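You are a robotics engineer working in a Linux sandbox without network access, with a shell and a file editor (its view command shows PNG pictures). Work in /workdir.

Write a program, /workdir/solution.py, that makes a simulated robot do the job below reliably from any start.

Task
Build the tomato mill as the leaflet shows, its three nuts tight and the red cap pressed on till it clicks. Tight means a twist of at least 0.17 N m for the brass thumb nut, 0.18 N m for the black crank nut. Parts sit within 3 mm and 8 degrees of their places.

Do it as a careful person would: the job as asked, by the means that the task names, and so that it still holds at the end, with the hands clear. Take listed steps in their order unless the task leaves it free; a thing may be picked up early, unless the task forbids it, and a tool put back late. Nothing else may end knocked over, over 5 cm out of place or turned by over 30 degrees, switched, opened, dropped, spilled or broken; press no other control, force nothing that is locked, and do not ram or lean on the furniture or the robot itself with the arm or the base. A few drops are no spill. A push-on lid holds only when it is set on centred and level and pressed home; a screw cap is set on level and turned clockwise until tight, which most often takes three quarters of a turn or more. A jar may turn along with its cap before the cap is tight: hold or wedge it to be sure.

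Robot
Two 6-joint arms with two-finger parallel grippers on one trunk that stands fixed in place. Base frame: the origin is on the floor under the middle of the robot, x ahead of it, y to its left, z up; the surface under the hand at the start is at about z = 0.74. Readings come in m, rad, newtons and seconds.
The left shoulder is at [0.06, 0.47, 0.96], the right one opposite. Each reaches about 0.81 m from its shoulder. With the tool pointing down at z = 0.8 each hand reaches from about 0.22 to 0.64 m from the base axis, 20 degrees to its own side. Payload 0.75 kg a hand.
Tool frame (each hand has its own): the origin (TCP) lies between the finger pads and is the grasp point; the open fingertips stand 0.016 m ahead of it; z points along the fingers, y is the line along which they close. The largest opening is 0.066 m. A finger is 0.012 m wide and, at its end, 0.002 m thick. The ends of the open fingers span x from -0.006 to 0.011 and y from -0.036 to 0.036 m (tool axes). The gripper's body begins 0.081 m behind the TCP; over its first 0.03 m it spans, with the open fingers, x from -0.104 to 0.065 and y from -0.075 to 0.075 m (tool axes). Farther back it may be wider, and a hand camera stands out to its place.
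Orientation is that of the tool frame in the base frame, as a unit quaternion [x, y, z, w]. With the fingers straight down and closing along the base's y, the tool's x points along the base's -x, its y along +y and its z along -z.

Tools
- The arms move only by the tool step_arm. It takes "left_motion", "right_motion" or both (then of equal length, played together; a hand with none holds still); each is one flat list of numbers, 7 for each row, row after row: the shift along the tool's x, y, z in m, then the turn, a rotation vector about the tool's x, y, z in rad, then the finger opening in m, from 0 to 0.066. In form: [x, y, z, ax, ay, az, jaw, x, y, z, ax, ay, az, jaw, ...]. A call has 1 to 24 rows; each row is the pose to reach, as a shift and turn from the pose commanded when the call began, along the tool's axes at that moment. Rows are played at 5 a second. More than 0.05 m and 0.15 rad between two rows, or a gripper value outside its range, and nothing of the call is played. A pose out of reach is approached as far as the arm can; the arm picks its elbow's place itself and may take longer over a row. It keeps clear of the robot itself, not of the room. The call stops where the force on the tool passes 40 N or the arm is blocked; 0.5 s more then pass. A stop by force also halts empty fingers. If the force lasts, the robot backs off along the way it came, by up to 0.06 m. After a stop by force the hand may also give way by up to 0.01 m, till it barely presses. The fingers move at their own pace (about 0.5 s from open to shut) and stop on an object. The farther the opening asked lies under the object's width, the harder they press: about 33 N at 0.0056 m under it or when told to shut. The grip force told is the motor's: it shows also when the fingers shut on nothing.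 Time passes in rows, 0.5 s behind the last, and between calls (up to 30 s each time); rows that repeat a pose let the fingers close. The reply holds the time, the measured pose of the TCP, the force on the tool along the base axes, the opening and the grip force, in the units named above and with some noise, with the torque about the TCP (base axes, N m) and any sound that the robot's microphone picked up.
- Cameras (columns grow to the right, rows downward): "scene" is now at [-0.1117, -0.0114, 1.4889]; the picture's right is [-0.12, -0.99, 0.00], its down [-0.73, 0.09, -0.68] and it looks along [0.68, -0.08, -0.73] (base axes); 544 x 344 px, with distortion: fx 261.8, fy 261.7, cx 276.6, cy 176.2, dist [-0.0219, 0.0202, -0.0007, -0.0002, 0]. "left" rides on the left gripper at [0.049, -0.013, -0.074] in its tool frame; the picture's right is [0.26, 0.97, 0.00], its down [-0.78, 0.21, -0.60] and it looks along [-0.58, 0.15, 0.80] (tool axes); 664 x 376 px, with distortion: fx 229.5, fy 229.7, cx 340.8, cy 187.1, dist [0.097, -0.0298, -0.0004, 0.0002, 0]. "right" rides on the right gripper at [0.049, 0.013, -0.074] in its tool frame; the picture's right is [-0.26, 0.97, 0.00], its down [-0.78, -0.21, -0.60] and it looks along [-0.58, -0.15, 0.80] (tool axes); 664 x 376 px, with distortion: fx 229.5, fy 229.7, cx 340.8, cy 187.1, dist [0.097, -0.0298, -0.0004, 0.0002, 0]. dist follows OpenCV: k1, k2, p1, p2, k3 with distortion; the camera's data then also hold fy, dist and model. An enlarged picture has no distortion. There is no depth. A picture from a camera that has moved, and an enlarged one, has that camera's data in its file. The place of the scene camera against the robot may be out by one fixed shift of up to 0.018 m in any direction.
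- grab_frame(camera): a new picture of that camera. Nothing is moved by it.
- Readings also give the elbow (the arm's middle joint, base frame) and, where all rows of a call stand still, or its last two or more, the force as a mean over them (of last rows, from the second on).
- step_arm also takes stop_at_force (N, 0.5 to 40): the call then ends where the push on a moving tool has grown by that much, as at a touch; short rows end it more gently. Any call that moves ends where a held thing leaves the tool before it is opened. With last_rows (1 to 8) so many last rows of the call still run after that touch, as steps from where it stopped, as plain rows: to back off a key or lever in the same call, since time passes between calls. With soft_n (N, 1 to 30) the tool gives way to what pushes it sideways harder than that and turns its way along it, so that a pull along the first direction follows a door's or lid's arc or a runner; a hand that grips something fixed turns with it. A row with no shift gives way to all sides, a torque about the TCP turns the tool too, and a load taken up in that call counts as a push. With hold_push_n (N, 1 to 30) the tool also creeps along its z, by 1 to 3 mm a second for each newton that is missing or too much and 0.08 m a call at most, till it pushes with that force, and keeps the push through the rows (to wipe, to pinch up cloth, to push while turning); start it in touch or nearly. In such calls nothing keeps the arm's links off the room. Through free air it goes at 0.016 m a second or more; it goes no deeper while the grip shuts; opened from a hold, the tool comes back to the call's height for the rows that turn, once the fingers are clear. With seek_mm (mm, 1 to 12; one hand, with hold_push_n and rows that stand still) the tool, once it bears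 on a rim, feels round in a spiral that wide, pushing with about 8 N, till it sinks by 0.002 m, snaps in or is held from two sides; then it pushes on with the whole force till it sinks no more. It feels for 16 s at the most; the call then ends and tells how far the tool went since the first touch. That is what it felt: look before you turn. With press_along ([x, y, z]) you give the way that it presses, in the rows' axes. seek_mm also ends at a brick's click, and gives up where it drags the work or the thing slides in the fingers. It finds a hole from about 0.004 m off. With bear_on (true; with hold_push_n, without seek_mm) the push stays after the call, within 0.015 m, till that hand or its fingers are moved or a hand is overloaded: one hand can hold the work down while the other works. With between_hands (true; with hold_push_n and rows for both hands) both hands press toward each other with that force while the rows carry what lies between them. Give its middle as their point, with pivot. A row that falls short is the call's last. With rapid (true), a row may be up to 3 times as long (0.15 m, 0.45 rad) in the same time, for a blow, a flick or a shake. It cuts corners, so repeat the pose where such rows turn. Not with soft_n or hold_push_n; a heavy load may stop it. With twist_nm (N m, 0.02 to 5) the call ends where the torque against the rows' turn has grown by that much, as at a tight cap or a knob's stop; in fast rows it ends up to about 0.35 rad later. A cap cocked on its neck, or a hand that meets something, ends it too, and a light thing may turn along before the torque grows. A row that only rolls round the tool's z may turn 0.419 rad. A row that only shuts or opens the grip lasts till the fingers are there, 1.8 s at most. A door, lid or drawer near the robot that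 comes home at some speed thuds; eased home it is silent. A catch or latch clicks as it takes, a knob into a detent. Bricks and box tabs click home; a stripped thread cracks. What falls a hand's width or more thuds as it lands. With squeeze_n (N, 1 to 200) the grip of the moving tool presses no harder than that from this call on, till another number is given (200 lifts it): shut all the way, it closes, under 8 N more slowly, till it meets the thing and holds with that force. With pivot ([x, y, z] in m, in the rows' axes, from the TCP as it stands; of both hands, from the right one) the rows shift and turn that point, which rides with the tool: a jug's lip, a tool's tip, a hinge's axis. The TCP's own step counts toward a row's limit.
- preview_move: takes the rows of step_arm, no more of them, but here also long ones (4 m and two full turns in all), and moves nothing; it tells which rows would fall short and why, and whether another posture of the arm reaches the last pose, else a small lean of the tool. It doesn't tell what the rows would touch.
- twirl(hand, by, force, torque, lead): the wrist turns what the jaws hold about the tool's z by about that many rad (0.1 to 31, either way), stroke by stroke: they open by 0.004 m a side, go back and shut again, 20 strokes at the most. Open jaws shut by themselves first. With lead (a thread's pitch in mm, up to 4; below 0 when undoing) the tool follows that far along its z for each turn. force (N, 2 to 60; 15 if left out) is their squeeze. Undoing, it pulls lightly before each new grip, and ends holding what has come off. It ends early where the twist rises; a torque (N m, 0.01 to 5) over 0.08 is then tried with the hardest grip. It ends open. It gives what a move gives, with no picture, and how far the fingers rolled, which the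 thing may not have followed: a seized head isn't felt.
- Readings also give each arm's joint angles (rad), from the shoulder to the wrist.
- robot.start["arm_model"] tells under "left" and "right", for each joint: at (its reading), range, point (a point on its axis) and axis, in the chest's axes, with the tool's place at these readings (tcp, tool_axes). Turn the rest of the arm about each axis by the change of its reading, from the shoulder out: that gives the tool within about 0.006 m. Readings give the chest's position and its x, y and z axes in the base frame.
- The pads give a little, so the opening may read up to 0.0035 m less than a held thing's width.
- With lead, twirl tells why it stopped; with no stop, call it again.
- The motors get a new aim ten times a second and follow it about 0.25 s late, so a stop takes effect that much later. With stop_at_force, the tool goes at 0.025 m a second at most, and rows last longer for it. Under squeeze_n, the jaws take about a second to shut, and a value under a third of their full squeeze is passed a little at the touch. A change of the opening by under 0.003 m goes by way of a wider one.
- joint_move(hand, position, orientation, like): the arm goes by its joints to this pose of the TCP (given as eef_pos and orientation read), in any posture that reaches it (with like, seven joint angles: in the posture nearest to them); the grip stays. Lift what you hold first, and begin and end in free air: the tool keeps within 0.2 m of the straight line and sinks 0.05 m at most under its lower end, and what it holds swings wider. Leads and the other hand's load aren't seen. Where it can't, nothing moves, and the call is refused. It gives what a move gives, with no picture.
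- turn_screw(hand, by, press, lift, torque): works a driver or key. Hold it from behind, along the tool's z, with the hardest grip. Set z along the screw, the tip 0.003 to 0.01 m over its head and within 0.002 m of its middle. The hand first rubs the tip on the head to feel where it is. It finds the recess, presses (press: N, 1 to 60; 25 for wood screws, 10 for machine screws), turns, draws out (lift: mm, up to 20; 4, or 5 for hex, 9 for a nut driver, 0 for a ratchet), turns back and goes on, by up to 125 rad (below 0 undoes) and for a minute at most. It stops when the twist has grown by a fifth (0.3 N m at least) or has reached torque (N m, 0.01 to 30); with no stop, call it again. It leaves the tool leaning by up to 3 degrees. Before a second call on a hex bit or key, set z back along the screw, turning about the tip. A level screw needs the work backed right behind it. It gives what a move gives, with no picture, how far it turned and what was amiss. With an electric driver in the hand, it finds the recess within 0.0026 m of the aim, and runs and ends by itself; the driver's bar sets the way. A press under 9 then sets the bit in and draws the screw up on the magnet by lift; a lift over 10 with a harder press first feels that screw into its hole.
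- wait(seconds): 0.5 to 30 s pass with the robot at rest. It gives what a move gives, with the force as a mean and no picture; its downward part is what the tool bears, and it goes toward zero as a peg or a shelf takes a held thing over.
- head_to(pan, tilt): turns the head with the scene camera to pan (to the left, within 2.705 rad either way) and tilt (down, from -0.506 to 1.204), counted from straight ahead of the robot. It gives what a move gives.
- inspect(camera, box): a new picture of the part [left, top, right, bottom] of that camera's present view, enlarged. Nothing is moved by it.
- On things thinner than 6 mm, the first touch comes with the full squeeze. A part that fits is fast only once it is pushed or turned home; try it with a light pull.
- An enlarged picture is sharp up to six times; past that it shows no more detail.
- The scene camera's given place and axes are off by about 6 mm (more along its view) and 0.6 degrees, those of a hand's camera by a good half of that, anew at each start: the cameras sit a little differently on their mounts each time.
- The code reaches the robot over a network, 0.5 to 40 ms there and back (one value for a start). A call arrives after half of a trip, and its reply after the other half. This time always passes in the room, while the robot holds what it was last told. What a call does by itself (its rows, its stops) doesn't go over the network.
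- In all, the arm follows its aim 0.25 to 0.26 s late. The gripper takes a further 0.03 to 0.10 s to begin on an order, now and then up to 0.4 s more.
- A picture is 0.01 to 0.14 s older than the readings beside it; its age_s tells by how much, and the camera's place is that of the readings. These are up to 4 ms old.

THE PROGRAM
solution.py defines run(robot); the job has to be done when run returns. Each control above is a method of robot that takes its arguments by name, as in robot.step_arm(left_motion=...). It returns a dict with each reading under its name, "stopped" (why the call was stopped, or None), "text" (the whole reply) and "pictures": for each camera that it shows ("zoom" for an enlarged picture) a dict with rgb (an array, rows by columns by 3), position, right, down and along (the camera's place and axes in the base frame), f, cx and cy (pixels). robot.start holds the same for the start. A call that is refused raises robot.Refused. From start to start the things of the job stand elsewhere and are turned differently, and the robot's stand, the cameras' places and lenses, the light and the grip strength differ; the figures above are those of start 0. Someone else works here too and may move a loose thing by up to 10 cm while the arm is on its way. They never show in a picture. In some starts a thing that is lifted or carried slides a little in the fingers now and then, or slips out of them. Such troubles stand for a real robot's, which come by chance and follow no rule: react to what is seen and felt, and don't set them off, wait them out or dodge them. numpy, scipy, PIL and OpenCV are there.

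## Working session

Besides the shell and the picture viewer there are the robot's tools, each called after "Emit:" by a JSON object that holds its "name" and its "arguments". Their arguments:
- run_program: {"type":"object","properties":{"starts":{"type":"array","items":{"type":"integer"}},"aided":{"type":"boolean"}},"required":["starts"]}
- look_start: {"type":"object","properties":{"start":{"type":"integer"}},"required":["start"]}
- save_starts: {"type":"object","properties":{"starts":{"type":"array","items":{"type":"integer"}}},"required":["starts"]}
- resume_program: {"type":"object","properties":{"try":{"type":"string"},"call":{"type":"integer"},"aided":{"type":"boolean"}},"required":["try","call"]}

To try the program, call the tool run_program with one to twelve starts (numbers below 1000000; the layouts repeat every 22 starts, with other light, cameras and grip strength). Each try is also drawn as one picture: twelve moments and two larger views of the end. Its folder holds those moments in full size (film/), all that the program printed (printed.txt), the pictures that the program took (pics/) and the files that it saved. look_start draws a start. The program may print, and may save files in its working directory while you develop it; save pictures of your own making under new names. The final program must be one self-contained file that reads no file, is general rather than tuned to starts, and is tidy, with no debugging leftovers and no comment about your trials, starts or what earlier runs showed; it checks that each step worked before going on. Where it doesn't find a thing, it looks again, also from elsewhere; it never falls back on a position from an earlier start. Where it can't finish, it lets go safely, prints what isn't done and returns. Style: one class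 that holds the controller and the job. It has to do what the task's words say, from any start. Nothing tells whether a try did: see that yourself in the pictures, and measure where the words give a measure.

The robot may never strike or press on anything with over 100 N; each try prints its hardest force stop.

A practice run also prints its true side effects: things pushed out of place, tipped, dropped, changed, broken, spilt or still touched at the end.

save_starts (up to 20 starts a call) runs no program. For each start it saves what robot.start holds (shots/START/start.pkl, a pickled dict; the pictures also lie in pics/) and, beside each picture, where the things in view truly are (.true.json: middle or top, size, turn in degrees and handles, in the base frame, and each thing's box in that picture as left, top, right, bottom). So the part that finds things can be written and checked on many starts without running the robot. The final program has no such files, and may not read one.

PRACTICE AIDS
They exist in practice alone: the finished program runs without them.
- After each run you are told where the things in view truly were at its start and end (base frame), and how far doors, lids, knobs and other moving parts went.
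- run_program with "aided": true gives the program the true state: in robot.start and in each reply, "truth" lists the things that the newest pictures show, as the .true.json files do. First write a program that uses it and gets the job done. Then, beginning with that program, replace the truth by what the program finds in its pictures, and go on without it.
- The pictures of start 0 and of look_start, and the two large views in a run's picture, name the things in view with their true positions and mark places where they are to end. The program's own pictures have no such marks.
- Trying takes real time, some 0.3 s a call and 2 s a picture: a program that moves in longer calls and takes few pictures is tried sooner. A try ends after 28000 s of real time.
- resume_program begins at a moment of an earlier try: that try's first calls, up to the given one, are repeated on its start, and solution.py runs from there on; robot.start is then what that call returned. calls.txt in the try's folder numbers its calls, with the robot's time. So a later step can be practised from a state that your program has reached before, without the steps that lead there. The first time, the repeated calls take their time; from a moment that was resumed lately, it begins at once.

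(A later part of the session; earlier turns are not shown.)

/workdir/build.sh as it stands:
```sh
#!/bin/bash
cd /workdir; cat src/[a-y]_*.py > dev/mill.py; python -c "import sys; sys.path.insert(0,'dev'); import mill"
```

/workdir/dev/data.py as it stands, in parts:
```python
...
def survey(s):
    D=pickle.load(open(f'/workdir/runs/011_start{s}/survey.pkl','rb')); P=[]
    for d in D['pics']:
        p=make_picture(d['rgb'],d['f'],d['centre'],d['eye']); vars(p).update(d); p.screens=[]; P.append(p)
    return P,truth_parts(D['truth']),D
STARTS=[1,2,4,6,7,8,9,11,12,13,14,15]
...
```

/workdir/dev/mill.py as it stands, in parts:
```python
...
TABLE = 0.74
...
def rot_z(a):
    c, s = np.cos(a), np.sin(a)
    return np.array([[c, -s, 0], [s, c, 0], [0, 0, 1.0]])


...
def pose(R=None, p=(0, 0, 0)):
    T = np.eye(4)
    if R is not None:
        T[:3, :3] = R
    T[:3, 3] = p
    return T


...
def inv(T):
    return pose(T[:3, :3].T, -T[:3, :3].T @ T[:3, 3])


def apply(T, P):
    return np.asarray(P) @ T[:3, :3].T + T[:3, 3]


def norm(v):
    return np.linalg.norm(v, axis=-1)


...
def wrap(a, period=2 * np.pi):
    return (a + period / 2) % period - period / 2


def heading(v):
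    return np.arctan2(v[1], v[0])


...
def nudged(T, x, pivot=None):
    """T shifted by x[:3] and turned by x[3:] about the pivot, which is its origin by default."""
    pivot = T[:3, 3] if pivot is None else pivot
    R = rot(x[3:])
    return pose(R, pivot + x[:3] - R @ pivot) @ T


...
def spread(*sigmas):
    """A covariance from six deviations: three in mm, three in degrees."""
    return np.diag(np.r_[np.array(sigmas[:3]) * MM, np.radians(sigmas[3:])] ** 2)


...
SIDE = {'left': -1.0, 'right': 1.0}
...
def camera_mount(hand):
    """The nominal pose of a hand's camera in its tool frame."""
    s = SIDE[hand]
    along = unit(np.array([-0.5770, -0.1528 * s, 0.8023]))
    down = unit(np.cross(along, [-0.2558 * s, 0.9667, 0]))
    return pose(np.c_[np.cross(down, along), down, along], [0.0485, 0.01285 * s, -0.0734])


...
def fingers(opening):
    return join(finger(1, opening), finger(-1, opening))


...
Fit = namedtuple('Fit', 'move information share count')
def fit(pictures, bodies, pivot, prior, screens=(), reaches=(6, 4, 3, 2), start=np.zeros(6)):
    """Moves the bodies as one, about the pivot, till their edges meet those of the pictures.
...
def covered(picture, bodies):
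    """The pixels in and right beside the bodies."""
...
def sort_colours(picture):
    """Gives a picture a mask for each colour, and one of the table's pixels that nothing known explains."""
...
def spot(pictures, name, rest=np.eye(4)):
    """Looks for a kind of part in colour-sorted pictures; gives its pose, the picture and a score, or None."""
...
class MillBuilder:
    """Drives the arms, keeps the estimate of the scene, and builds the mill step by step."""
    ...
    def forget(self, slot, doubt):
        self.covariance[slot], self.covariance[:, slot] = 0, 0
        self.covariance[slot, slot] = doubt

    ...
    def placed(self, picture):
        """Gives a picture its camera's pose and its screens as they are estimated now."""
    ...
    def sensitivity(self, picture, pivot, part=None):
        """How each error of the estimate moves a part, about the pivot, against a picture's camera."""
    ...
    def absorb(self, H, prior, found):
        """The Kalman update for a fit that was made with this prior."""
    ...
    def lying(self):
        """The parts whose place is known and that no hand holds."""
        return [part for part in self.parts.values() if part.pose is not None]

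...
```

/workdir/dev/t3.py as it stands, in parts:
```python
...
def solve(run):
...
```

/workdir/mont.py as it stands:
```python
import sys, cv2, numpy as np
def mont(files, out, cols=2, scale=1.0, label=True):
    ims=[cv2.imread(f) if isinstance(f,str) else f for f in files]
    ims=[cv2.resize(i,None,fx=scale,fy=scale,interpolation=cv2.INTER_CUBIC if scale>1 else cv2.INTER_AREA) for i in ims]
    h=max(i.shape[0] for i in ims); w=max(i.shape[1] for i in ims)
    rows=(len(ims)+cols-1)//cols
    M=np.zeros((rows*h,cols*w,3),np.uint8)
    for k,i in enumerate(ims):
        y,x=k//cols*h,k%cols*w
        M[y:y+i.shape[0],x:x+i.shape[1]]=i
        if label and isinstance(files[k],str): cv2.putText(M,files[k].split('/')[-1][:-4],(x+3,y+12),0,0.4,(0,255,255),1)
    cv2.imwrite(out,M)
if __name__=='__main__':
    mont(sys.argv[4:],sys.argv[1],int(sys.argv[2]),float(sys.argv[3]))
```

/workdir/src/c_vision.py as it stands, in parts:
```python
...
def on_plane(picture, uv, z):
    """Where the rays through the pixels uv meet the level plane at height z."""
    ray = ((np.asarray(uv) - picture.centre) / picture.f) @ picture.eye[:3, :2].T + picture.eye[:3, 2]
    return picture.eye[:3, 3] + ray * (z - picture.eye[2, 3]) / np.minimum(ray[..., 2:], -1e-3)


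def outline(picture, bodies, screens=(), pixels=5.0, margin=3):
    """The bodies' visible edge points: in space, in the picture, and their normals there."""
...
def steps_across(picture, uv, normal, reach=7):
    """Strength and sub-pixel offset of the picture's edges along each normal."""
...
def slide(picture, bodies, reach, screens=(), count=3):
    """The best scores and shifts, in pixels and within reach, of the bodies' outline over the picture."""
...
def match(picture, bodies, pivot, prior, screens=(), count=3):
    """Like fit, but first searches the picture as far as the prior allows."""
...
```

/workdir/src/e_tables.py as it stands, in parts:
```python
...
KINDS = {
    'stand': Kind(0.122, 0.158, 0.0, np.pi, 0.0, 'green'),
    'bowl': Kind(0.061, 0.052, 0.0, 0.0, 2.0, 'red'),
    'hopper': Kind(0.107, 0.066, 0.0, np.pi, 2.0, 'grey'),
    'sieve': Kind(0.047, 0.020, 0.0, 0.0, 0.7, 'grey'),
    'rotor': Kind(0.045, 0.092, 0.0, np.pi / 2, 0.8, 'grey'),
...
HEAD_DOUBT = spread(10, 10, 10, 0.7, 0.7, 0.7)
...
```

View /workdir/v/a.png

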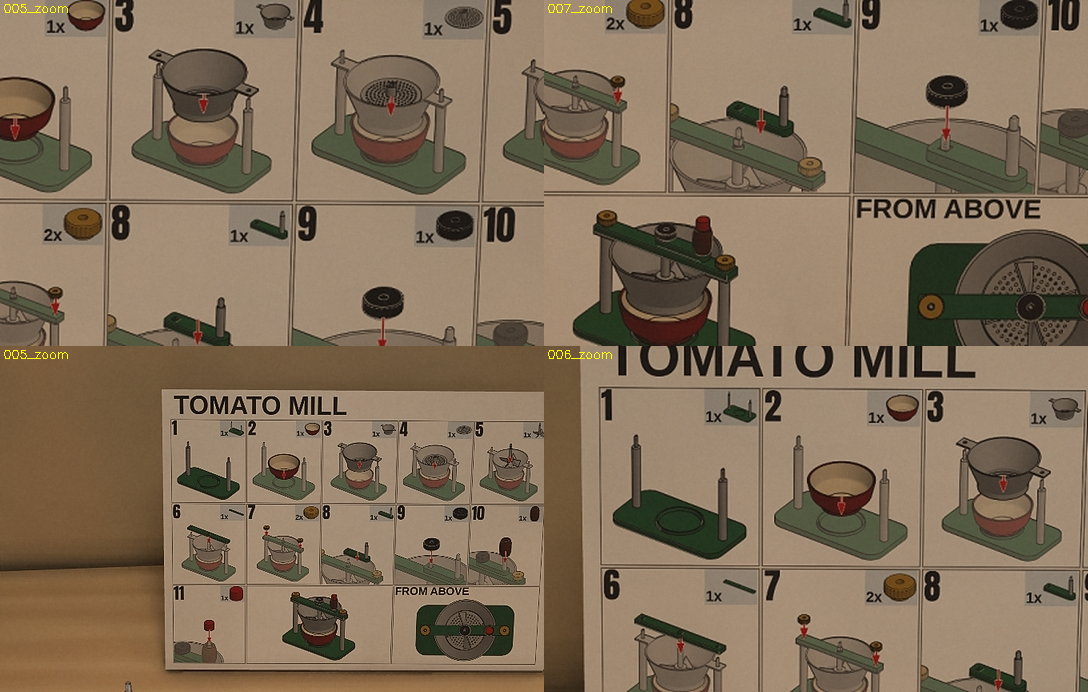

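```bash
cd /workdir; cat > src/h_look.py <<'EOF'
    # ------------------------------------------------------------ looking

    def middle(self, part):
        kind = KINDS[part.kind]
        return apply(part.pose, [kind.middle, 0, kind.height / 2])

    def screens_for(self, picture, part):
        """The picture's screens and the parts that may stand between its camera and this part."""
        eye, found = picture.eye[:3, 3], list(picture.screens)
        sight = self.middle(part) - eye
        for other in self.lying():
            to = self.middle(other) - eye
            gap = norm(to - sight * np.clip(to @ sight / (sight @ sight), 0, 1))
            if other is not part and gap < sum(np.hypot(KINDS[p.kind].radius, KINDS[p.kind].height / 2)
                                               for p in (part, other)):
                found.append((other.shape, other.pose))
        return found

    def observe(self, picture, part):
        """Measures a part in a picture and refines the estimate; None if too little of it can show."""
        pivot = self.middle(part)
        H = self.sensitivity(picture, pivot, part)
        bodies, screens = [(part.shape, part.pose)], self.screens_for(picture, part)
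        shown = len(outline(picture, bodies, screens)[0])
        if shown < max(10, 0.25 * len(outline(picture, bodies, margin=-2000)[0])) and shown < 60:
            return None
        prior = H @ self.covariance @ H.T + SHAPE_DOUBT
        found = match(picture, bodies, pivot, prior, screens)
        good = found.share > LEAST_SHARE and found.move @ np.linalg.solve(prior, found.move) < 30
        self.note('observe', picture, part, found, prior, good)
        if good:
            self.absorb(H, prior, found)
        return good

    def observe_all(self, picture):
        for part in sorted(self.lying(), key=lambda part: -KINDS[part.kind].radius):
            self.observe(picture, part)

    def lock_on(self, picture):
        """Matches all parts as one, for a camera whose place is known only roughly."""
        pivot = on_plane(picture, picture.centre, TABLE)
        H = self.sensitivity(picture, pivot)
        prior, bodies = H @ self.covariance @ H.T + HEAD_DOUBT, [(part.shape, part.pose) for part in self.lying()]
        eye, fits = picture.eye, []
        for roll in (-0.09, -0.045, 0, 0.045, 0.09):
            turn = np.r_[0, 0, 0, roll * eye[:3, 2]]
            for score, by in slide(picture, [(shape, nudged(T, turn, pivot)) for shape, T in bodies], 90,
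                                   picture.screens, 2):
                fits.append((score, turn + np.r_[eye[:3, :2] @ by * norm(pivot - eye[:3, 3]) / picture.f, 0, 0, 0]))
        fits = [fit([picture], bodies, pivot, prior, picture.screens, (20, 12, 8, 6, 4, 3), start)
                for _, start in sorted(fits, key=lambda pair: -pair[0])[:5]]
        found = max(fits, key=lambda found: found.share * found.count ** 0.3, default=None)
        self.note('lock', picture, None, found, prior, True)
        if found and found.share > 0.3:
            blunt = np.linalg.inv(np.linalg.inv(found.information) + spread(3, 3, 3, 0.7, 0.7, 0.7))
            self.absorb(H, prior, found._replace(information=blunt))
            return True
        return False

    def find_mount(self, hand, pictures):
        """Measures where a hand's camera sits against its fingers."""
        mount, bodies = camera_mount(hand), [(fingers(pictures[0].opening), np.eye(4))]
        for picture in pictures:
            picture.eye = mount
        prior, pivot = spread(3, 3, 3, 0.3, 0.3, 0.3), mount[:3, 3]
        starts = [np.r_[mount[:3, :3] @ np.r_[by * 0.09 / picture.f, depth], 0, 0, 0]
                  for picture in pictures[:3] for _, by in slide(picture, bodies, 25, count=1)
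                  for depth in (-0.005, 0, 0.005)]
        best = max((fit(pictures, bodies, pivot, prior, (), (8, 6, 4, 3, 2), start) for start in starts),
                   key=lambda found: found.share)
        self.arms[hand].mount = inv(nudged(np.eye(4), best.move, pivot)) @ mount
        return best.share

    def note(self, *what):
        pass


EOF
cat >> src/e_tables.py <<'EOF'
SHAPE_DOUBT = spread(0.2, 0.2, 0.3, 0.2, 0.2, 0.2)
LEAST_SHARE = 0.5


EOF
./build.sh; cat > dev/u4.py <<'EOF'
from data import *
import time
ORDER=['stand','bowl','hopper','bridge','sieve','crank','rotor','first brass nut','second brass nut','grip','black nut','cap']
def calib(s,verbose=False):
    P,tp,D=survey(s); t0=time.process_time(); pics=P[1:4]
    m=MillBuilder(SimpleNamespace(start=D['start'])); log=[]
    def note(what,pic,part,found,prior,good):
        if found: log.append((what,pic.i,part.name if part else '',found.share,found.count,found.move@np.linalg.solve(prior,found.move),good,found.move))
    m.note=note
    for i,p in enumerate(P): p.i=i
    for p in P[:4]: sort_colours(p)
    for n in ORDER:
        part=m.parts[n]; r=spot(pics,part.kind)
        if r is None or r[2]<0.35: continue
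        part.pose=r[0]; m.forget(part.slot,spread(30,30,0.2,0.1,0.1,4 if KINDS[part.kind].turn else 0.1))
        for p in pics: p.unexplained&=~covered(p,[(part.shape,part.pose)])
        pv=m.middle(part); H=m.sensitivity(r[1],pv,part); prior=H@m.covariance@H.T+SHAPE_DOUBT
        m.absorb(H,prior,Fit(np.zeros(6),np.linalg.inv(spread(3,3,3,2,2,2)),1,1))
    t1=time.process_time(); sh=[]
    for h in SIDE:
        Q=[p for p in P if p.camera==h]; sh.append(m.find_mount(h,Q))
        Q=[Q[i] for i in (6,3,4,5,2,1,0)]
        for i,p in enumerate(Q):
            m.placed(p)
            if i<3: m.lock_on(p)
            m.observe_all(p)
    return m,P,tp,log,sh,time.process_time()-t1
if __name__=='__main__':
  for s in [int(a) for a in sys.argv[1:]] or STARTS:
    m,P,tp,log,sh,t=calib(s)
    A=[];B=[]
    for part in m.lying():
        c=[G for k,G in tp if k==part.kind]
        if c: G=min(c,key=lambda G:norm(G[:3,3]-part.pose[:3,3])); A.append(part.pose[:2,3]);B.append(G[:2,3])
    A=np.array(A);B=np.array(B); off=(A-B).mean(0); a=A-A.mean(0); b=B-B.mean(0); th=np.arctan2((a[:,0]*b[:,1]-a[:,1]*b[:,0]).sum(),(a*b).sum())
    res=norm(a@rot_z(th)[:2,:2].T-b)*1000
    ob=[l for l in log if l[0]=='observe']
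    print(s,'mount',np.array(sh),'lock',np.array([l[3] for l in log if l[0]=='lock']),'off',off*1000,'%.1f°'%np.degrees(th),'res',res.round(1),'good %d/%d'%(sum(l[6] for l in ob),len(ob)),'chi %.1f'%np.mean([l[5] for l in ob if l[6]]),'%.0fs'%t)
    if len(sys.argv)==2:
        for l in log: print(l[:3],'%.2f %d %.1f'%l[3:6],l[6],np.r_[l[7][:3]*1000,np.degrees(l[7][3:])])
EOF
cd dev; python u4.py 1
```

```text
1 mount [0.99 0.99] lock [0.83 0.85 0.88 0.82 0.86 0.87] off [ 9.31 -0.43] -0.0° res [0.6 2.2 1.5 2.8 2.7 1.5 2.1 0.5 2.  4.2 2.2 4.7] good 112/114 chi 1.6 5s
('lock', 10, '') 0.83 498 1.2 True [-15.77 -17.43  -7.59  -1.1    0.42  -0.47]
('observe', 10, 'hopper') 0.84 64 0.9 True [-3.14 -1.37 -3.74  0.56  0.31 -0.35]
('observe', 10, 'bridge') 1.00 105 0.8 True [-0.76  3.36  0.34 -0.24  0.02  0.3 ]
('observe', 10, 'bowl') 0.90 109 3.1 True [-5.94  1.08  4.37  0.19 -0.44  0.28]
('observe', 10, 'sieve') 1.00 25 2.3 True [-0.64 -5.47 -0.59 -0.02 -0.05 -0.03]
('observe', 10, 'rotor') 0.88 83 2.0 True [-4.35  0.05 -0.53 -0.    0.08 -0.74]
('observe', 10, 'first brass nut') 0.72 32 1.9 True [-2.56 -3.43 -1.09 -0.01  0.14 -0.02]
('observe', 10, 'second brass nut') 0.62 32 0.2 True [-1.42 -0.32 -0.41  0.02  0.08 -0.03]
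('observe', 10, 'grip') 0.86 37 0.4 True [-0.17 -2.03 -0.06 -0.01 -0.01 -0.02]
('lock', 7, '') 0.85 580 3.8 True [-7.02  6.28 -9.33  0.95  1.87  0.01]
('observe', 7, 'stand') 0.94 231 7.6 True [-2.71  3.5  -0.34  0.31  1.37  0.6 ]
('observe', 7, 'bowl') 1.00 73 0.6 True [ 0.38 -0.94  0.46 -0.01 -0.13  0.01]
('observe', 7, 'sieve') 0.80 69 3.3 True [ 2.01 -1.45 -0.97 -0.11 -0.12 -0.26]
('observe', 7, 'rotor') 0.90 91 0.5 True [-0.46 -0.28 -0.1  -0.    0.04 -0.27]
('observe', 7, 'crank') 0.67 18 0.7 True [ 0.66  2.38 -0.51  0.03  0.03  0.22]
('observe', 7, 'first brass nut') 0.84 32 0.3 True [ 0.57 -0.38 -0.01 -0.   -0.   -0.02]
('observe', 7, 'second brass nut') 0.72 32 0.5 True [-0.64 -0.68  0.08 -0.    0.   -0.05]
('observe', 7, 'grip') 0.82 38 0.1 True [ 0.09 -0.24 -0.04 -0.   -0.01 -0.01]
('lock', 8, '') 0.88 495 0.5 True [-2.88 -1.4  -0.44 -0.   -0.37  0.23]
('observe', 8, 'stand') 0.97 162 2.1 True [-2.5  -0.55  0.18 -0.16  0.13  0.21]
('observe', 8, 'bowl') 0.90 117 4.2 True [-0.81 -1.38 -0.32  0.   -0.24  0.12]
('observe', 8, 'sieve') 0.89 37 0.2 True [-0.   -0.17 -0.32 -0.03  0.   -0.  ]
('observe', 8, 'rotor') 0.86 80 0.4 True [ 0.15  0.05  0.33  0.02 -0.06 -0.06]
('observe', 8, 'first brass nut') 0.69 32 0.2 True [-0.21  0.06 -0.24 -0.01  0.04  0.02]
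('observe', 8, 'grip') 0.73 37 0.6 True [-0.05  0.56  0.14  0.   -0.03  0.02]
('observe', 9, 'stand') 0.93 300 6.8 True [-1.77  2.93 -0.32  0.09  0.8   0.05]
('observe', 9, 'bridge') 0.85 109 2.8 True [ 1.19  0.23 -0.84 -0.02 -0.11 -0.05]
('observe', 9, 'bowl') 0.81 94 1.1 True [ 0.25 -0.42 -0.82 -0.07 -0.05 -0.03]
('observe', 9, 'sieve') 0.87 61 0.6 True [-0.42  0.21  0.37  0.05 -0.    0.03]
('observe', 9, 'rotor') 0.87 94 0.2 True [ 0.06  0.06  0.09 -0.05 -0.05 -0.16]
('observe', 9, 'first brass nut') 0.88 32 2.1 True [-0.86  0.59  0.19 -0.   -0.03  0.04]
('observe', 9, 'second brass nut') 0.94 33 1.0 True [-0.34  0.9  -0.2   0.    0.02  0.02]
('observe', 9, 'grip') 0.38 13 0.3 False [-0.16  0.33 -0.01 -0.02 -0.    0.01]
('observe', 6, 'stand') 0.94 77 0.6 True [-1.52 -0.24  0.5  -0.02  0.16 -0.01]
('observe', 6, 'bridge') 0.94 71 4.8 True [ 0.87  0.23 -1.76 -0.02 -0.23 -0.09]
('observe', 6, 'bowl') 0.85 109 1.5 True [ 0.82  0.55 -0.1  -0.11 -0.06 -0.07]
('observe', 6, 'rotor') 0.84 97 0.8 True [-0.41 -0.12  0.12  0.09 -0.12 -0.08]
('observe', 6, 'crank') 0.74 53 0.8 True [-0.88 -0.35  0.29 -0.01 -0.05  0.51]
('observe', 6, 'black nut') 0.56 32 0.3 True [-1.93 -0.25 -0.19  0.02  0.01 -0.03]
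('observe', 6, 'first brass nut') 0.97 30 2.3 True [-1.01  0.29 -0.49 -0.03  0.03  0.07]
('observe', 6, 'second brass nut') 0.81 32 0.4 True [-0.41 -0.07 -0.03 -0.   -0.01 -0.01]
('observe', 6, 'grip') 0.64 36 2.1 True [-1.01  0.23 -0.22 -0.02  0.01  0.01]
('observe', 6, 'cap') 0.94 16 0.4 True [-1.17 -1.47  0.18 -0.01 -0.01 -0.01]
('observe', 5, 'stand') 0.92 202 1.6 True [1.17 0.21 0.06 0.16 0.21 0.18]
('observe', 5, 'hopper') 0.74 87 2.3 True [-1.1   1.01 -0.95  0.12 -0.14 -0.11]
('observe', 5, 'bridge') 0.72 92 0.6 True [ 0.22  0.18 -0.36 -0.05 -0.07 -0.04]
('observe', 5, 'bowl') 0.91 93 0.8 True [ 0.04  0.51 -0.14 -0.05 -0.04 -0.01]
('observe', 5, 'sieve') 0.84 69 1.0 True [-0.4   0.51  0.35 -0.    0.02  0.03]
('observe', 5, 'rotor') 0.86 77 0.1 True [-0.04  0.04 -0.12  0.01 -0.01  0.  ]
('observe', 5, 'crank') 0.78 50 0.5 True [-0.49 -0.3   0.12  0.   -0.02  0.01]
('observe', 5, 'first brass nut') 0.97 32 1.2 True [-0.28 -0.5   0.14  0.01 -0.04 -0.02]
('observe', 4, 'hopper') 0.76 38 1.3 True [ 3.3   0.89 -1.08  0.05  0.01  0.56]
('observe', 4, 'bridge') 0.94 95 0.4 True [-0.23 -0.21 -0.42 -0.1   0.    0.08]
('observe', 4, 'bowl') 0.96 68 0.3 True [-0.03  0.73  0.17 -0.02  0.06 -0.01]
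('observe', 4, 'sieve') 0.97 63 1.7 True [ 0.37  0.7   1.11  0.04 -0.11 -0.05]
('observe', 4, 'rotor') 0.84 73 0.4 True [-0.01  0.28  0.46  0.03 -0.09  0.03]
('observe', 4, 'first brass nut') 0.72 32 0.0 True [ 0.01  0.02 -0.    0.    0.01  0.  ]
('observe', 4, 'second brass nut') 0.61 28 0.0 True [-0.02 -0.08  0.08 -0.01 -0.01 -0.  ]
('observe', 4, 'grip') 0.70 33 0.1 True [ 0.01  0.08 -0.15  0.01  0.02  0.  ]
('lock', 17, '') 0.82 798 1.2 True [-6.16 -7.4  -6.89 -1.85 -1.03  1.37]
('observe', 17, 'stand') 0.95 347 1.8 True [-3.42 -0.97  0.44 -0.06  0.94  0.38]
('observe', 17, 'hopper') 0.93 199 10.4 True [-1.75  3.95 -1.35 -0.1  -0.47 -0.17]
('observe', 17, 'bridge') 1.00 123 7.8 True [ 0.01 -1.65 -1.09 -0.15 -0.21  0.27]
('observe', 17, 'bowl') 0.72 29 1.0 True [ 0.2  -0.15 -0.9  -0.08 -0.06 -0.02]
('observe', 17, 'rotor') 0.92 26 0.1 True [ 0.14 -0.09  0.11  0.   -0.04  0.03]
('observe', 17, 'second brass nut') 0.66 32 0.4 True [-0.06  0.38  0.21  0.   -0.03  0.  ]
('observe', 17, 'grip') 0.59 37 0.7 True [-0.24  0.4   0.4   0.01 -0.05  0.01]
('lock', 14, '') 0.86 897 0.8 True [-3.9   1.48 -3.07 -0.12  0.57  0.48]
('observe', 14, 'stand') 0.94 432 2.7 True [-1.47  0.86 -0.23  0.12  0.57  0.44]
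('observe', 14, 'bridge') 1.00 71 0.5 True [ 0.11 -0.35 -0.34 -0.02 -0.02 -0.03]
('observe', 14, 'bowl') 0.91 45 2.1 True [ 0.35 -0.29 -1.39 -0.19  0.   -0.02]
('observe', 14, 'sieve') 0.87 55 0.7 True [ 0.55  0.03  0.19 -0.   -0.07 -0.04]
('observe', 14, 'rotor') 0.87 75 1.2 True [ 0.22 -0.    0.4  -0.03 -0.15  0.16]
('observe', 14, 'crank') 0.82 73 0.4 True [ 0.22  0.47  0.09  0.   -0.05 -0.13]
('observe', 14, 'black nut') 0.85 26 3.0 True [ 1.17  2.85 -0.1   0.    0.01  0.03]
('observe', 14, 'first brass nut') 0.72 32 0.2 True [-0.06  0.1   0.28  0.02 -0.04  0.  ]
('observe', 14, 'second brass nut') 0.85 33 1.7 True [ 0.05  0.59  0.35 -0.02 -0.04  0.  ]
('observe', 14, 'grip') 0.59 37 0.3 True [-0.09  0.22  0.17 -0.   -0.02  0.  ]
('observe', 14, 'cap') 0.89 18 2.8 True [ 0.66  3.05 -0.13  0.01 -0.    0.01]
('lock', 15, '') 0.87 800 0.3 True [-0.48  1.92 -0.04 -0.03 -0.35 -0.12]
('observe', 15, 'stand') 0.94 319 7.6 True [-1.1   2.22  0.53  0.37  0.31 -0.42]
('observe', 15, 'hopper') 0.84 170 0.4 True [ 0.09 -0.08 -0.43  0.02 -0.1  -0.1 ]
('observe', 15, 'bridge') 0.98 124 1.0 True [ 0.33 -0.24 -0.35 -0.04 -0.08 -0.  ]
('observe', 15, 'bowl') 0.81 73 7.6 True [-0.19 -0.68 -1.91 -0.12 -0.19  0.04]
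('observe', 15, 'sieve') 0.98 43 0.3 True [-0.06  0.1   0.34  0.05 -0.01  0.01]
('observe', 15, 'second brass nut') 0.75 32 0.4 True [ 0.15  0.12  0.29 -0.01 -0.04  0.02]
('observe', 15, 'grip') 0.73 37 0.3 True [ 0.03  0.19  0.22 -0.   -0.03  0.01]
('observe', 16, 'stand') 0.95 387 4.2 True [-1.   -1.51 -0.51  0.05  0.59  0.13]
('observe', 16, 'hopper') 0.96 69 0.4 True [-0.37  0.05  0.15 -0.05 -0.07 -0.1 ]
('observe', 16, 'bridge') 0.98 56 2.7 True [ 0.52 -0.06 -0.75  0.03 -0.13  0.13]
('observe', 16, 'bowl') 0.98 109 2.6 True [ 0.09 -0.55 -1.41 -0.1  -0.07  0.  ]
('observe', 16, 'rotor') 0.86 91 0.3 True [ 0.08 -0.13 -0.08  0.01 -0.08 -0.02]
('observe', 16, 'crank') 0.73 64 0.9 True [-0.32 -0.3   0.19 -0.02 -0.03  0.11]
('observe', 16, 'black nut') 1.00 15 0.5 True [-0.05 -0.38  0.4  -0.03 -0.02 -0.  ]
('observe', 16, 'second brass nut') 1.00 32 0.7 True [ 0.19  0.3   0.08 -0.01 -0.01  0.01]
('observe', 16, 'grip') 0.63 30 0.6 True [-0.14  0.31  0.03 -0.02 -0.01  0.01]
('observe', 16, 'cap') 0.88 16 0.1 True [ 0.01 -0.2   0.09 -0.01 -0.01 -0.  ]
('observe', 13, 'stand') 0.94 338 2.2 True [-0.3  -0.37 -0.14  0.19  0.35 -0.12]
('observe', 13, 'bridge') 0.94 108 4.2 True [ 0.5  -0.13 -1.47 -0.04 -0.21  0.02]
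('observe', 13, 'bowl') 0.73 48 0.4 True [ 0.26 -0.03 -0.45 -0.06 -0.04 -0.04]
('observe', 13, 'crank') 0.90 68 3.8 True [-1.13  0.42 -0.63  0.01 -0.01 -0.06]
('observe', 13, 'first brass nut') 0.94 32 0.9 True [-0.14  0.22  0.86  0.05 -0.05  0.02]
('observe', 13, 'second brass nut') 0.91 32 2.0 True [-0.17  0.63  0.31 -0.01 -0.04  0.03]
('observe', 13, 'grip') 0.54 37 0.1 True [-0.11  0.08  0.04  0.   -0.01  0.01]
('observe', 12, 'stand') 0.97 367 5.1 True [-0.95 -1.38 -0.28 -0.06  0.56  0.1 ]
('observe', 12, 'hopper') 0.91 176 1.0 True [-0.52 -0.23  0.2   0.01  0.05 -0.14]
('observe', 12, 'bridge') 0.81 79 2.2 True [ 0.36 -0.03 -0.7  -0.11 -0.09 -0.03]
('observe', 12, 'bowl') 0.81 59 1.3 True [-0.18 -0.08 -0.91 -0.12 -0.03  0.01]
('observe', 12, 'sieve') 0.71 49 0.0 True [-0.07  0.01 -0.06 -0.01  0.    0.  ]
('observe', 12, 'rotor') 0.94 72 0.0 True [ 0.01 -0.    0.05 -0.01 -0.02 -0.02]
('observe', 12, 'crank') 0.90 69 3.3 True [-0.2   0.84  0.22 -0.01 -0.04  0.02]
('observe', 12, 'second brass nut') 0.68 22 0.2 True [ 0.01  0.12  0.18 -0.01 -0.02  0.  ]
('observe', 11, 'stand') 0.94 235 2.8 True [-0.61 -1.32  0.24  0.11  0.48  0.08]
('observe', 11, 'hopper') 0.95 177 0.9 True [ 0.14  0.28  0.39 -0.07 -0.08 -0.01]
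('observe', 11, 'bridge') 0.99 119 4.6 True [-0.36 -0.46 -1.01 -0.12 -0.15  0.06]
('observe', 11, 'bowl') 0.95 20 0.4 True [ 0.12 -0.03 -0.46 -0.03 -0.04 -0.02]
('observe', 11, 'crank') 0.80 64 3.0 True [ 0.21  0.24  1.01 -0.04 -0.21  0.09]
('observe', 11, 'black nut') 0.56 32 1.5 True [ 0.11  1.03 -0.13  0.01  0.    0.04]
('observe', 11, 'grip') 0.70 37 0.3 True [-0.12  0.15  0.3   0.02 -0.03  0.01]
('observe', 11, 'cap') 0.50 16 0.1 False [ 0.06  0.25  0.08 -0.   -0.01  0.01]
```

```bash
cd /workdir/dev; python u4.py
```

```text
1 mount [0.99 0.99] lock [0.83 0.85 0.88 0.82 0.86 0.87] off [ 9.31 -0.43] -0.0° res [0.6 2.2 1.5 2.8 2.7 1.5 2.1 0.5 2.  4.2 2.2 4.7] good 112/114 chi 1.6 6s
2 mount [0.99 0.99] lock [0.78 0.91 0.89 0.86 0.85 0.87] off [ 7.82 -0.06] 0.2° res [0.4 1.5 0.6 1.8 1.9 0.7 0.5 1.3 0.3 1.9 4.1 0.9] good 121/125 chi 1.3 7s
4 mount [0.99 0.98] lock [0.89 0.87 0.9  0.84 0.88 0.88] off [-0.88 -5.99] 0.3° res [0.8 0.5 0.8 1.6 1.3 1.  1.8 1.4 1.  1.8 0.7] good 115/115 chi 0.8 7s
6 mount [0.99 0.99] lock [0.57 0.78 0.76 0.82 0.83 0.86] off [11.47 -4.78] 0.3° res [1.  1.1 2.5 4.2 2.7 1.7 0.7 3.1 4.  4.9 1.4 1.2] good 117/122 chi 2.8 6s
7 mount [1.   0.99] lock [0.9  0.91 0.88 0.8  0.88 0.89] off [4.91 1.78] -0.3° res [0.4 1.2 1.8 1.6 1.6 1.3 0.4 1.2 0.9 3.8 1.3 1.4] good 110/113 chi 1.9 6s
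8 mount [1.   0.99] lock [0.83 0.91 0.88 0.93 0.93 0.92] off [11.58  0.48] 0.2° res [1.4 1.6 1.5 2.5 1.4 0.4 2.3 0.9 2.6 2.5 1.6 0.5] good 115/115 chi 1.8 6s
9 mount [1.   0.97] lock [0.84 0.86 0.9  0.83 0.82 0.84] off [ 2.01 -0.62] 0.7° res [ 4.1  2.2  7.3  4.8  6.7  3.5  3.2  5.6 47.1 10.1  6.4 11.6] good 103/114 chi 1.1 6s
11 mount [0.99 1.  ] lock [0.76 0.76 0.78 0.84 0.86 0.86] off [14.05 -2.19] 0.2° res [0.4 1.5 1.6 3.1 1.5 0.9 0.1 1.8 2.  3.1 1.  3.1] good 119/120 chi 1.9 6s
12 mount [1. 1.] lock [0.93 0.92 0.92 0.87 0.95 0.88] off [5.   1.79] -0.0° res [0.4 0.6 1.1 1.7 1.2 0.8 0.8 2.2 1.5 0.8 1.7 1. ] good 116/116 chi 0.6 6s
13 mount [1.   0.99] lock [0.87 0.89 0.9  0.92 0.92 0.9 ] off [ 5.96 -1.19] 0.2° res [0.6 0.5 1.  1.5 0.4 0.5 1.3 1.  0.4 0.8 0.7 1.3] good 117/117 chi 0.5 6s
14 mount [0.99 1.  ] lock [0.9  0.86 0.87 0.88 0.88 0.87] off [12.82  1.57] 0.0° res [0.5 1.5 1.7 1.9 1.  0.8 1.9 2.7 1.6 0.6 1.5 0.7] good 122/122 chi 1.1 6s
15 mount [0.99 1.  ] lock [0.84 0.79 0.95 0.86 0.91 0.9 ] off [6.2  0.15] 0.2° res [ 1.   2.1  0.3  1.3  1.1  1.5  2.2  0.8  1.1 10.3  1.4  1.9] good 108/113 chi 1.4 5s
```

```bash
cd /workdir/dev; cat > u5.py <<'EOF'
from u4 import *
def meas(p,part,T,screens):
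    P,uv,n=outline(p,[(part.shape,T)],screens)
    if len(P)<4: return None
    st,off=steps_across(p,uv,n); sc=st*np.exp(-0.5*(off/1.2)**2); b=np.arange(len(P)),sc.argmax(1)
    w=sc[b]/(1+(off[b]/0.7)**2)
    return P,uv,n,off[b],w
def ba(s,intr=True):
    m,P,tp,log,sh,t=calib(s); Q=P[4:]; parts=m.lying()
    for p in Q:
        m.placed(p); b=[(x.shape,x.pose) for x in parts]; pv=p.eye[:3,3].copy()
        f=fit([p],b,pv,spread(5,5,5,1,1,1),p.screens); C=inv(nudged(np.eye(4),f.move,pv)); p.eye=C@p.eye; p.screens=[(a,C@T) for a,T in p.screens]; p.f0=p.f; p.c0=p.centre.copy()
    n0=6*len(Q); n1=n0+6*len(parts); N=n1+8; tot=np.zeros(N)
    for it in range(6):
        A=np.zeros((N,N)); g=np.zeros(N); rs=[]
        for i,p in enumerate(Q):
            for j,x in enumerate(parts):
                r=meas(p,x,x.pose,m.screens_for(p,x))
                if r is None: continue
                Pw,uv,n,off,w=r; C=apply(inv(p.eye),Pw)
                sl=np.c_[n,-(n*C[:,:2]).sum(1)/C[:,2]]*(p.f/C[:,2:])@p.eye[:3,:3].T
                J=np.zeros((len(Pw),N)); J[:,6*i:6*i+6]=-np.c_[sl,np.cross(Pw-p.eye[:3,3],sl)]
                J[:,n0+6*j:n0+6*j+6]=np.c_[sl,np.cross(Pw-x.pose[:3,3],sl)]
                k=n1+4*(p.camera=='right'); d=uv-p.centre
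                J[:,k]=(n*d).sum(1); J[:,k+1:k+3]=n; 
                A+=J.T@(J*w[:,None]); g+=J.T@(w*off); rs.append(np.c_[off,w])
        pr=np.r_[np.tile([1e2]*6,len(Q)),np.tile([1e3,1e3,1e9,1e7,1e7,1e2],len(parts)),np.tile([1e2,1e-2,1e-2,1e9] if intr else [1e12]*4,2)]
        d=np.linalg.solve(A+np.diag(pr),g-pr*tot); tot+=d
        for i,p in enumerate(Q):
            p.eye=nudged(p.eye,d[6*i:6*i+6]); k=n1+4*(p.camera=='right'); p.f*=1+d[k]; p.centre=p.centre+d[k+1:k+3]
        for j,x in enumerate(parts): x.pose=nudged(x.pose,d[n0+6*j:n0+6*j+6])
    rs=np.vstack(rs); A=[];B=[]
    for part in parts:
        c=[G for k,G in tp if k==part.kind]
        if c: G=min(c,key=lambda G:norm(G[:3,3]-part.pose[:3,3])); A.append(part.pose[:2,3]);B.append(G[:2,3])
    A=np.array(A);B=np.array(B); a=A-A.mean(0); b=B-B.mean(0); th=np.arctan2((a[:,0]*b[:,1]-a[:,1]*b[:,0]).sum(),(a*b).sum())
    print(s,intr,'rms %.3f'%np.sqrt((rs[:,0]**2*rs[:,1]).sum()/rs[:,1].sum()),'intr',tot[n1:]*np.tile([100,1,1,1],2),'res',(norm(a@rot_z(th)[:2,:2].T-b)*1000).round(1), 'scale %.4f'%(norm(a).sum()/norm(b).sum()))
    return m,Q
if __name__=='__main__':
  for s in (1,6,8,12,11):
    ba(s,False); ba(s,True)
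EOF
python u5.py
```

```text
1 False rms 0.387 intr [-0.  0.  0.  0. -0. -0.  0.  0.] res [0.4 1.9 1.8 2.4 2.2 1.3 1.9 0.7 2.3 3.5 2.3 4. ] scale 1.0069
1 True rms 0.387 intr [ 0.16 -0.14  1.09  0.    0.16 -0.2   0.82  0.  ] res [0.4 1.9 1.9 2.4 2.2 1.2 1.9 0.8 2.3 3.5 2.2 4. ] scale 1.0069
6 False rms 0.428 intr [-0. -0. -0.  0. -0. -0.  0.  0.] res [1.  1.  1.8 2.1 1.7 0.8 0.4 1.4 2.7 3.4 1.2 0.6] scale 1.0057
6 True rms 0.425 intr [-0.32 -0.36 -0.25  0.   -0.13 -0.37  1.19  0.  ] res [1.  1.  1.9 2.1 1.9 0.8 0.4 1.4 2.7 4.1 1.2 0.7] scale 1.0060
8 False rms 0.386 intr [-0. -0.  0.  0.  0. -0.  0.  0.] res [1.3 1.4 1.3 2.  1.3 0.4 2.  0.8 2.2 2.1 1.5 0.5] scale 1.0048
8 True rms 0.385 intr [-0.32 -0.33  0.42  0.    0.19 -0.09  0.65  0.  ] res [1.2 1.2 1.2 2.1 1.3 0.4 1.9 0.8 2.2 2.1 1.5 0.6] scale 1.0047
12 False rms 0.375 intr [ 0. -0.  0.  0. -0. -0.  0.  0.] res [0.4 0.5 1.  1.5 1.1 0.8 0.8 1.9 1.5 0.8 1.6 0.9] scale 1.0041
12 True rms 0.374 intr [ 0.56 -0.07  0.49  0.    0.2  -0.61  0.53  0.  ] res [0.3 0.5 1.2 1.3 0.9 0.7 0.8 1.7 1.4 0.7 1.4 0.8] scale 1.0037
11 False rms 0.407 intr [ 0. -0. -0.  0. -0. -0. -0.  0.] res [0.3 1.2 1.3 1.5 1.1 0.8 0.1 0.9 1.8 2.3 0.7 2.2] scale 1.0045
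11 True rms 0.406 intr [ 0.46 -1.18  0.95  0.    0.06 -0.5  -0.11  0.  ] res [0.3 1.2 1.4 1.4 1.3 0.8 0.1 0.8 1.9 2.5 0.6 2.2] scale 1.0045
```

```bash
cd /workdir/dev; cat > u6.py <<'EOF'
from u5 import *
# per-curve adjustments: x-scale, y-scale (as mm at the curve's extent), centre x, z
CUR=[(k,i) for k in SHAPES for i in range(len(SHAPES[k].curves))]; IDX={c:i for i,c in enumerate(CUR)}; NC=4*len(CUR)
H=np.zeros((NC,NC)); G=np.zeros(NC)
for s in STARTS:
    if s in(9,15): continue
    m,Q=ba(s,False); tp=survey(s)[1]; parts=m.lying(); n0=6*len(Q); n1=n0+6*len(parts); N=n1+NC
    A=np.zeros((N,N)); g=np.zeros(N)
    for i,p in enumerate(Q):
        for j,x in enumerate(parts):
            scr=m.screens_for(p,x)
            if len(outline(p,[(x.shape,x.pose)])[0])<4: continue
            for c,cv in enumerate(x.shape.curves):
                r=meas(p,SimpleNamespace(shape=x.shape._replace(curves=[cv],flanks=[])),x.pose,scr)
                if r is None: continue
                Pw,uv,n,off,w=r; C=apply(inv(p.eye),Pw)
                sl=np.c_[n,-(n*C[:,:2]).sum(1)/C[:,2]]*(p.f/C[:,2:])@p.eye[:3,:3].T
                L=apply(inv(x.pose),Pw); sll=sl@x.pose[:3,:3]; mid=(cv[0].max(0)+cv[0].min(0))/2; ext=np.maximum(np.ptp(cv[0],axis=0)/2,1e-4)
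                J=np.c_[-sl,-np.cross(Pw-p.eye[:3,3],sl),sl,np.cross(Pw-x.pose[:3,3],sl),sll[:,:2]*((L-mid)/ext)[:,:2],sll[:,0],sll[:,2]]
                ix=np.r_[6*i:6*i+6,n0+6*j:n0+6*j+6,n1+4*IDX[x.kind,c]+np.arange(4)]
                A[np.ix_(ix,ix)]+=J.T@(J*w[:,None])/0.4**2; g[ix]+=J.T@(w*off)/0.4**2
    for j,x in enumerate(parts):
        c=[T for k,T in tp if k==x.kind]; pr=np.array([1e2,1e2,1e10,1e8,1e8,1e2]); d=np.zeros(6)
        if c and x.kind not in('crank','rotor'):
            T=min(c,key=lambda T:norm(T[:3,3]-x.pose[:3,3])); pr[:2]=1/0.3e-3**2; d[:2]=(T-x.pose)[:2,3]
            if KINDS[x.kind].turn: d[5]=wrap(heading(T[:,0])-heading(x.pose[:,0]),KINDS[x.kind].turn)
        d[2]=0.74-x.pose[2,3]
        k=n0+6*j+np.arange(6); A[k,k]+=pr; g[k]+=pr*d
    A[:n1,:n1]+=np.eye(n1)*1e-2
    S=np.linalg.solve(A[:n1,:n1],np.c_[A[:n1,n1:],g[:n1]]); H+=A[n1:,n1:]-A[n1:,:n1]@S[:,:-1]; G+=g[n1:]-A[n1:,:n1]@S[:,-1]
pr=np.tile([1e6,1e6,1e7,1e6],len(CUR)); C=np.linalg.inv(H+np.diag(pr)); d=(C@G).reshape(-1,4)*1000; sd=np.sqrt(np.diag(C)).reshape(-1,4)*1000
for (k,i),a,b in zip(CUR,d,sd):
    cv=SHAPES[k].curves[i][0]*1000; mid=(cv.max(0)+cv.min(0))/2; ext=np.ptp(cv,axis=0)/2
    if b.min()<0.2: print(k,i,'mid',mid[[0,2]],'ext',ext[:2],'d(ex,ey,x,z)',a,'sd',b.max().round(2))
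EOF
python u6.py | grep -v False
```

```text
stand 0 mid [ 0.  12.7] ext [114.7  59.5] d(ex,ey,x,z) [-0.47 -0.22 -0.12  0.38] sd 0.14
stand 1 mid [ 94. 135.] ext [7.4 7.4] d(ex,ey,x,z) [ 0.06  0.07 -0.65  0.44] sd 0.15
stand 2 mid [ 94. 158.] ext [2. 2.] d(ex,ey,x,z) [-0.04 -0.01 -0.67  0.11] sd 0.15
stand 3 mid [-94. 135.] ext [7.4 7.4] d(ex,ey,x,z) [ 0.06 -0.01 -0.02  0.3 ] sd 0.15
stand 4 mid [-94. 158.] ext [2. 2.] d(ex,ey,x,z) [-0.05 -0.06  0.11  0.19] sd 0.15
stand 5 mid [ 0.  12.7] ext [43.6 43.6] d(ex,ey,x,z) [-0.27 -0.35 -0.12 -0.5 ] sd 0.15
stand 6 mid [ 0.  16.4] ext [41.9 41.9] d(ex,ey,x,z) [-0.62 -0.58 -0.1   1.2 ] sd 0.15
stand 7 mid [ 0.  16.4] ext [41. 41.] d(ex,ey,x,z) [ 0.01  0.01 -0.13  1.31] sd 0.15
stand 8 mid [ 0.  12.7] ext [37.9 37.9] d(ex,ey,x,z) [-0.34 -0.39 -0.16  0.6 ] sd 0.15
bowl 0 mid [0. 4.] ext [32.1 32.1] d(ex,ey,x,z) [-0.23 -0.1  -0.1  -0.34] sd 0.17
bowl 1 mid [ 0. 52.] ext [57.6 57.6] d(ex,ey,x,z) [-0.25 -0.19 -0.21 -0.83] sd 0.14
bowl 2 mid [ 0. 52.] ext [61. 61.] d(ex,ey,x,z) [ 0.02  0.07 -0.07 -0.18] sd 0.15
hopper 0 mid [90.1 66. ] ext [16.1 11.9] d(ex,ey,x,z) [-0.31  0.09 -0.03 -0.36] sd 0.32
hopper 1 mid [94. 66.] ext [3.7 3.7] d(ex,ey,x,z) [-0.08 -0.11 -0.19 -0.32] sd 0.15
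hopper 2 mid [-90.1  66. ] ext [16.1 11.9] d(ex,ey,x,z) [-0.45  0.03  0.05 -0.46] sd 0.32
hopper 3 mid [-94.  66.] ext [3.7 3.7] d(ex,ey,x,z) [-0.06 -0.08  0.35 -0.18] sd 0.17
hopper 4 mid [0.   2.75] ext [41.9 41.9] d(ex,ey,x,z) [-0.36 -0.43  0.11  0.43] sd 0.16
hopper 5 mid [0.   2.75] ext [48.1 48.1] d(ex,ey,x,z) [0.06 0.09 0.15 0.09] sd 0.18
hopper 6 mid [ 0. 66.] ext [70.5 70.5] d(ex,ey,x,z) [-0.59 -0.55  0.01  0.  ] sd 0.15
hopper 7 mid [ 0. 66.] ext [73.8 73.8] d(ex,ey,x,z) [-0.14 -0.07  0.07 -0.37] sd 0.15
sieve 0 mid [0. 2.] ext [47. 47.] d(ex,ey,x,z) [-0.15 -0.11 -0.14  0.48] sd 0.15
sieve 1 mid [0. 2.] ext [8. 8.] d(ex,ey,x,z) [-0.3   0.11 -0.13  1.28] sd 0.22
sieve 2 mid [ 0. 20.] ext [8. 8.] d(ex,ey,x,z) [ 0.2   0.13 -0.1  -0.  ] sd 0.18
sieve 3 mid [ 0. 20.] ext [3.8 3.8] d(ex,ey,x,z) [-0.45 -0.51 -0.15 -0.44] sd 0.16
rotor 0 mid [ 0. 24.] ext [12.6 12.6] d(ex,ey,x,z) [ 0.22  0.17  0.07 -0.14] sd 0.16
rotor 1 mid [ 0.  71.9] ext [5.4 5.4] d(ex,ey,x,z) [-0.21 -0.15  0.02 -0.87] sd 0.17
rotor 7 mid [ 0. 92.] ext [2. 2.] d(ex,ey,x,z) [ 0.01  0.01  0.01 -0.45] sd 0.16
rotor 8 mid [26.17 20.9 ] ext [15.3   6.61] d(ex,ey,x,z) [ 0.59  0.32 -0.43 -0.73] sd 0.27
rotor 10 mid [-10.09  20.9 ] ext [ 6.61 15.3 ] d(ex,ey,x,z) [ 0.4   0.33  0.14 -1.21] sd 0.2
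rotor 12 mid [-26.17  20.9 ] ext [15.3   6.61] d(ex,ey,x,z) [ 0.28  0.4   0.13 -0.91] sd 0.26
rotor 14 mid [10.09 20.9 ] ext [ 6.61 15.3 ] d(ex,ey,x,z) [ 0.07 -0.08  0.08 -0.61] sd 0.2
bridge 0 mid [0.  9.6] ext [106.1  12. ] d(ex,ey,x,z) [-0.37 -0.13 -0.01 -1.2 ] sd 0.15
bridge 1 mid [0. 0.] ext [106.1  12. ] d(ex,ey,x,z) [-0.53 -0.34  0.   -0.29] sd 0.16
bridge 6 mid [0.  9.6] ext [6.07 6.07] d(ex,ey,x,z) [-0.49 -0.48  0.02 -0.16] sd 0.15
bridge 7 mid [94.   9.6] ext [3.5 3.5] d(ex,ey,x,z) [-0.21 -0.33 -0.17 -0.15] sd 0.15
bridge 8 mid [-94.    9.6] ext [3.5 3.5] d(ex,ey,x,z) [-0.22 -0.3   0.15 -0.17] sd 0.15
crank 0 mid [28.   8.8] ext [40.   10.05] d(ex,ey,x,z) [-0.52 -0.11  0.26 -0.03] sd 0.16
crank 1 mid [28.  0.] ext [40.   10.05] d(ex,ey,x,z) [-0.71 -0.2   0.13  1.3 ] sd 0.19
crank 3 mid [58.3  8.8] ext [4.43 4.43] d(ex,ey,x,z) [-0.54 -0.69 -0.1   0.19] sd 0.27
crank 4 mid [58.3 45.6] ext [4.43 4.43] d(ex,ey,x,z) [-0.13 -0.1  -0.14 -0.4 ] sd 0.17
crank 5 mid [58.3 54.9] ext [2.1 2.1] d(ex,ey,x,z) [ 0.01 -0.06 -0.13  0.15] sd 0.16
grip 0 mid [0. 0.] ext [9.95 9.95] d(ex,ey,x,z) [-0.69 -0.51  0.13  1.81] sd 0.3
grip 1 mid [ 0. 36.] ext [9.95 9.95] d(ex,ey,x,z) [-0.19 -0.25  0.16 -1.19] sd 0.16
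grip 2 mid [ 0. 36.] ext [5.85 5.85] d(ex,ey,x,z) [-0.59 -0.71  0.15  1.03] sd 0.16
brass 0 mid [0.  4.3] ext [12.43 12.43] d(ex,ey,x,z) [-0.56 -0.44 -0.03  0.27] sd 0.17
brass 1 mid [ 0. 13.] ext [11.7 11.7] d(ex,ey,x,z) [ 0.05  0.05 -0.03 -1.07] sd 0.15
brass 2 mid [ 0. 13.] ext [3.05 3.05] d(ex,ey,x,z) [-0.34 -0.29 -0.06  0.04] sd 0.15
black 0 mid [0.  4.5] ext [13.73 13.73] d(ex,ey,x,z) [-0.46 -0.31 -0.1   0.84] sd 0.2
black 1 mid [ 0. 14.] ext [13.5 13.5] d(ex,ey,x,z) [-0.05 -0.07 -0.06 -0.76] sd 0.16
black 2 mid [ 0. 14.] ext [3.05 3.05] d(ex,ey,x,z) [-0.27 -0.28 -0.05  0.53] sd 0.16
cap 0 mid [0. 0.] ext [8.67 8.67] d(ex,ey,x,z) [-0.51 -0.34 -0.15  1.73] sd 0.22
cap 1 mid [ 0.   12.85] ext [8.67 8.67] d(ex,ey,x,z) [-0.47 -0.45 -0.2  -0.82] sd 0.17
```

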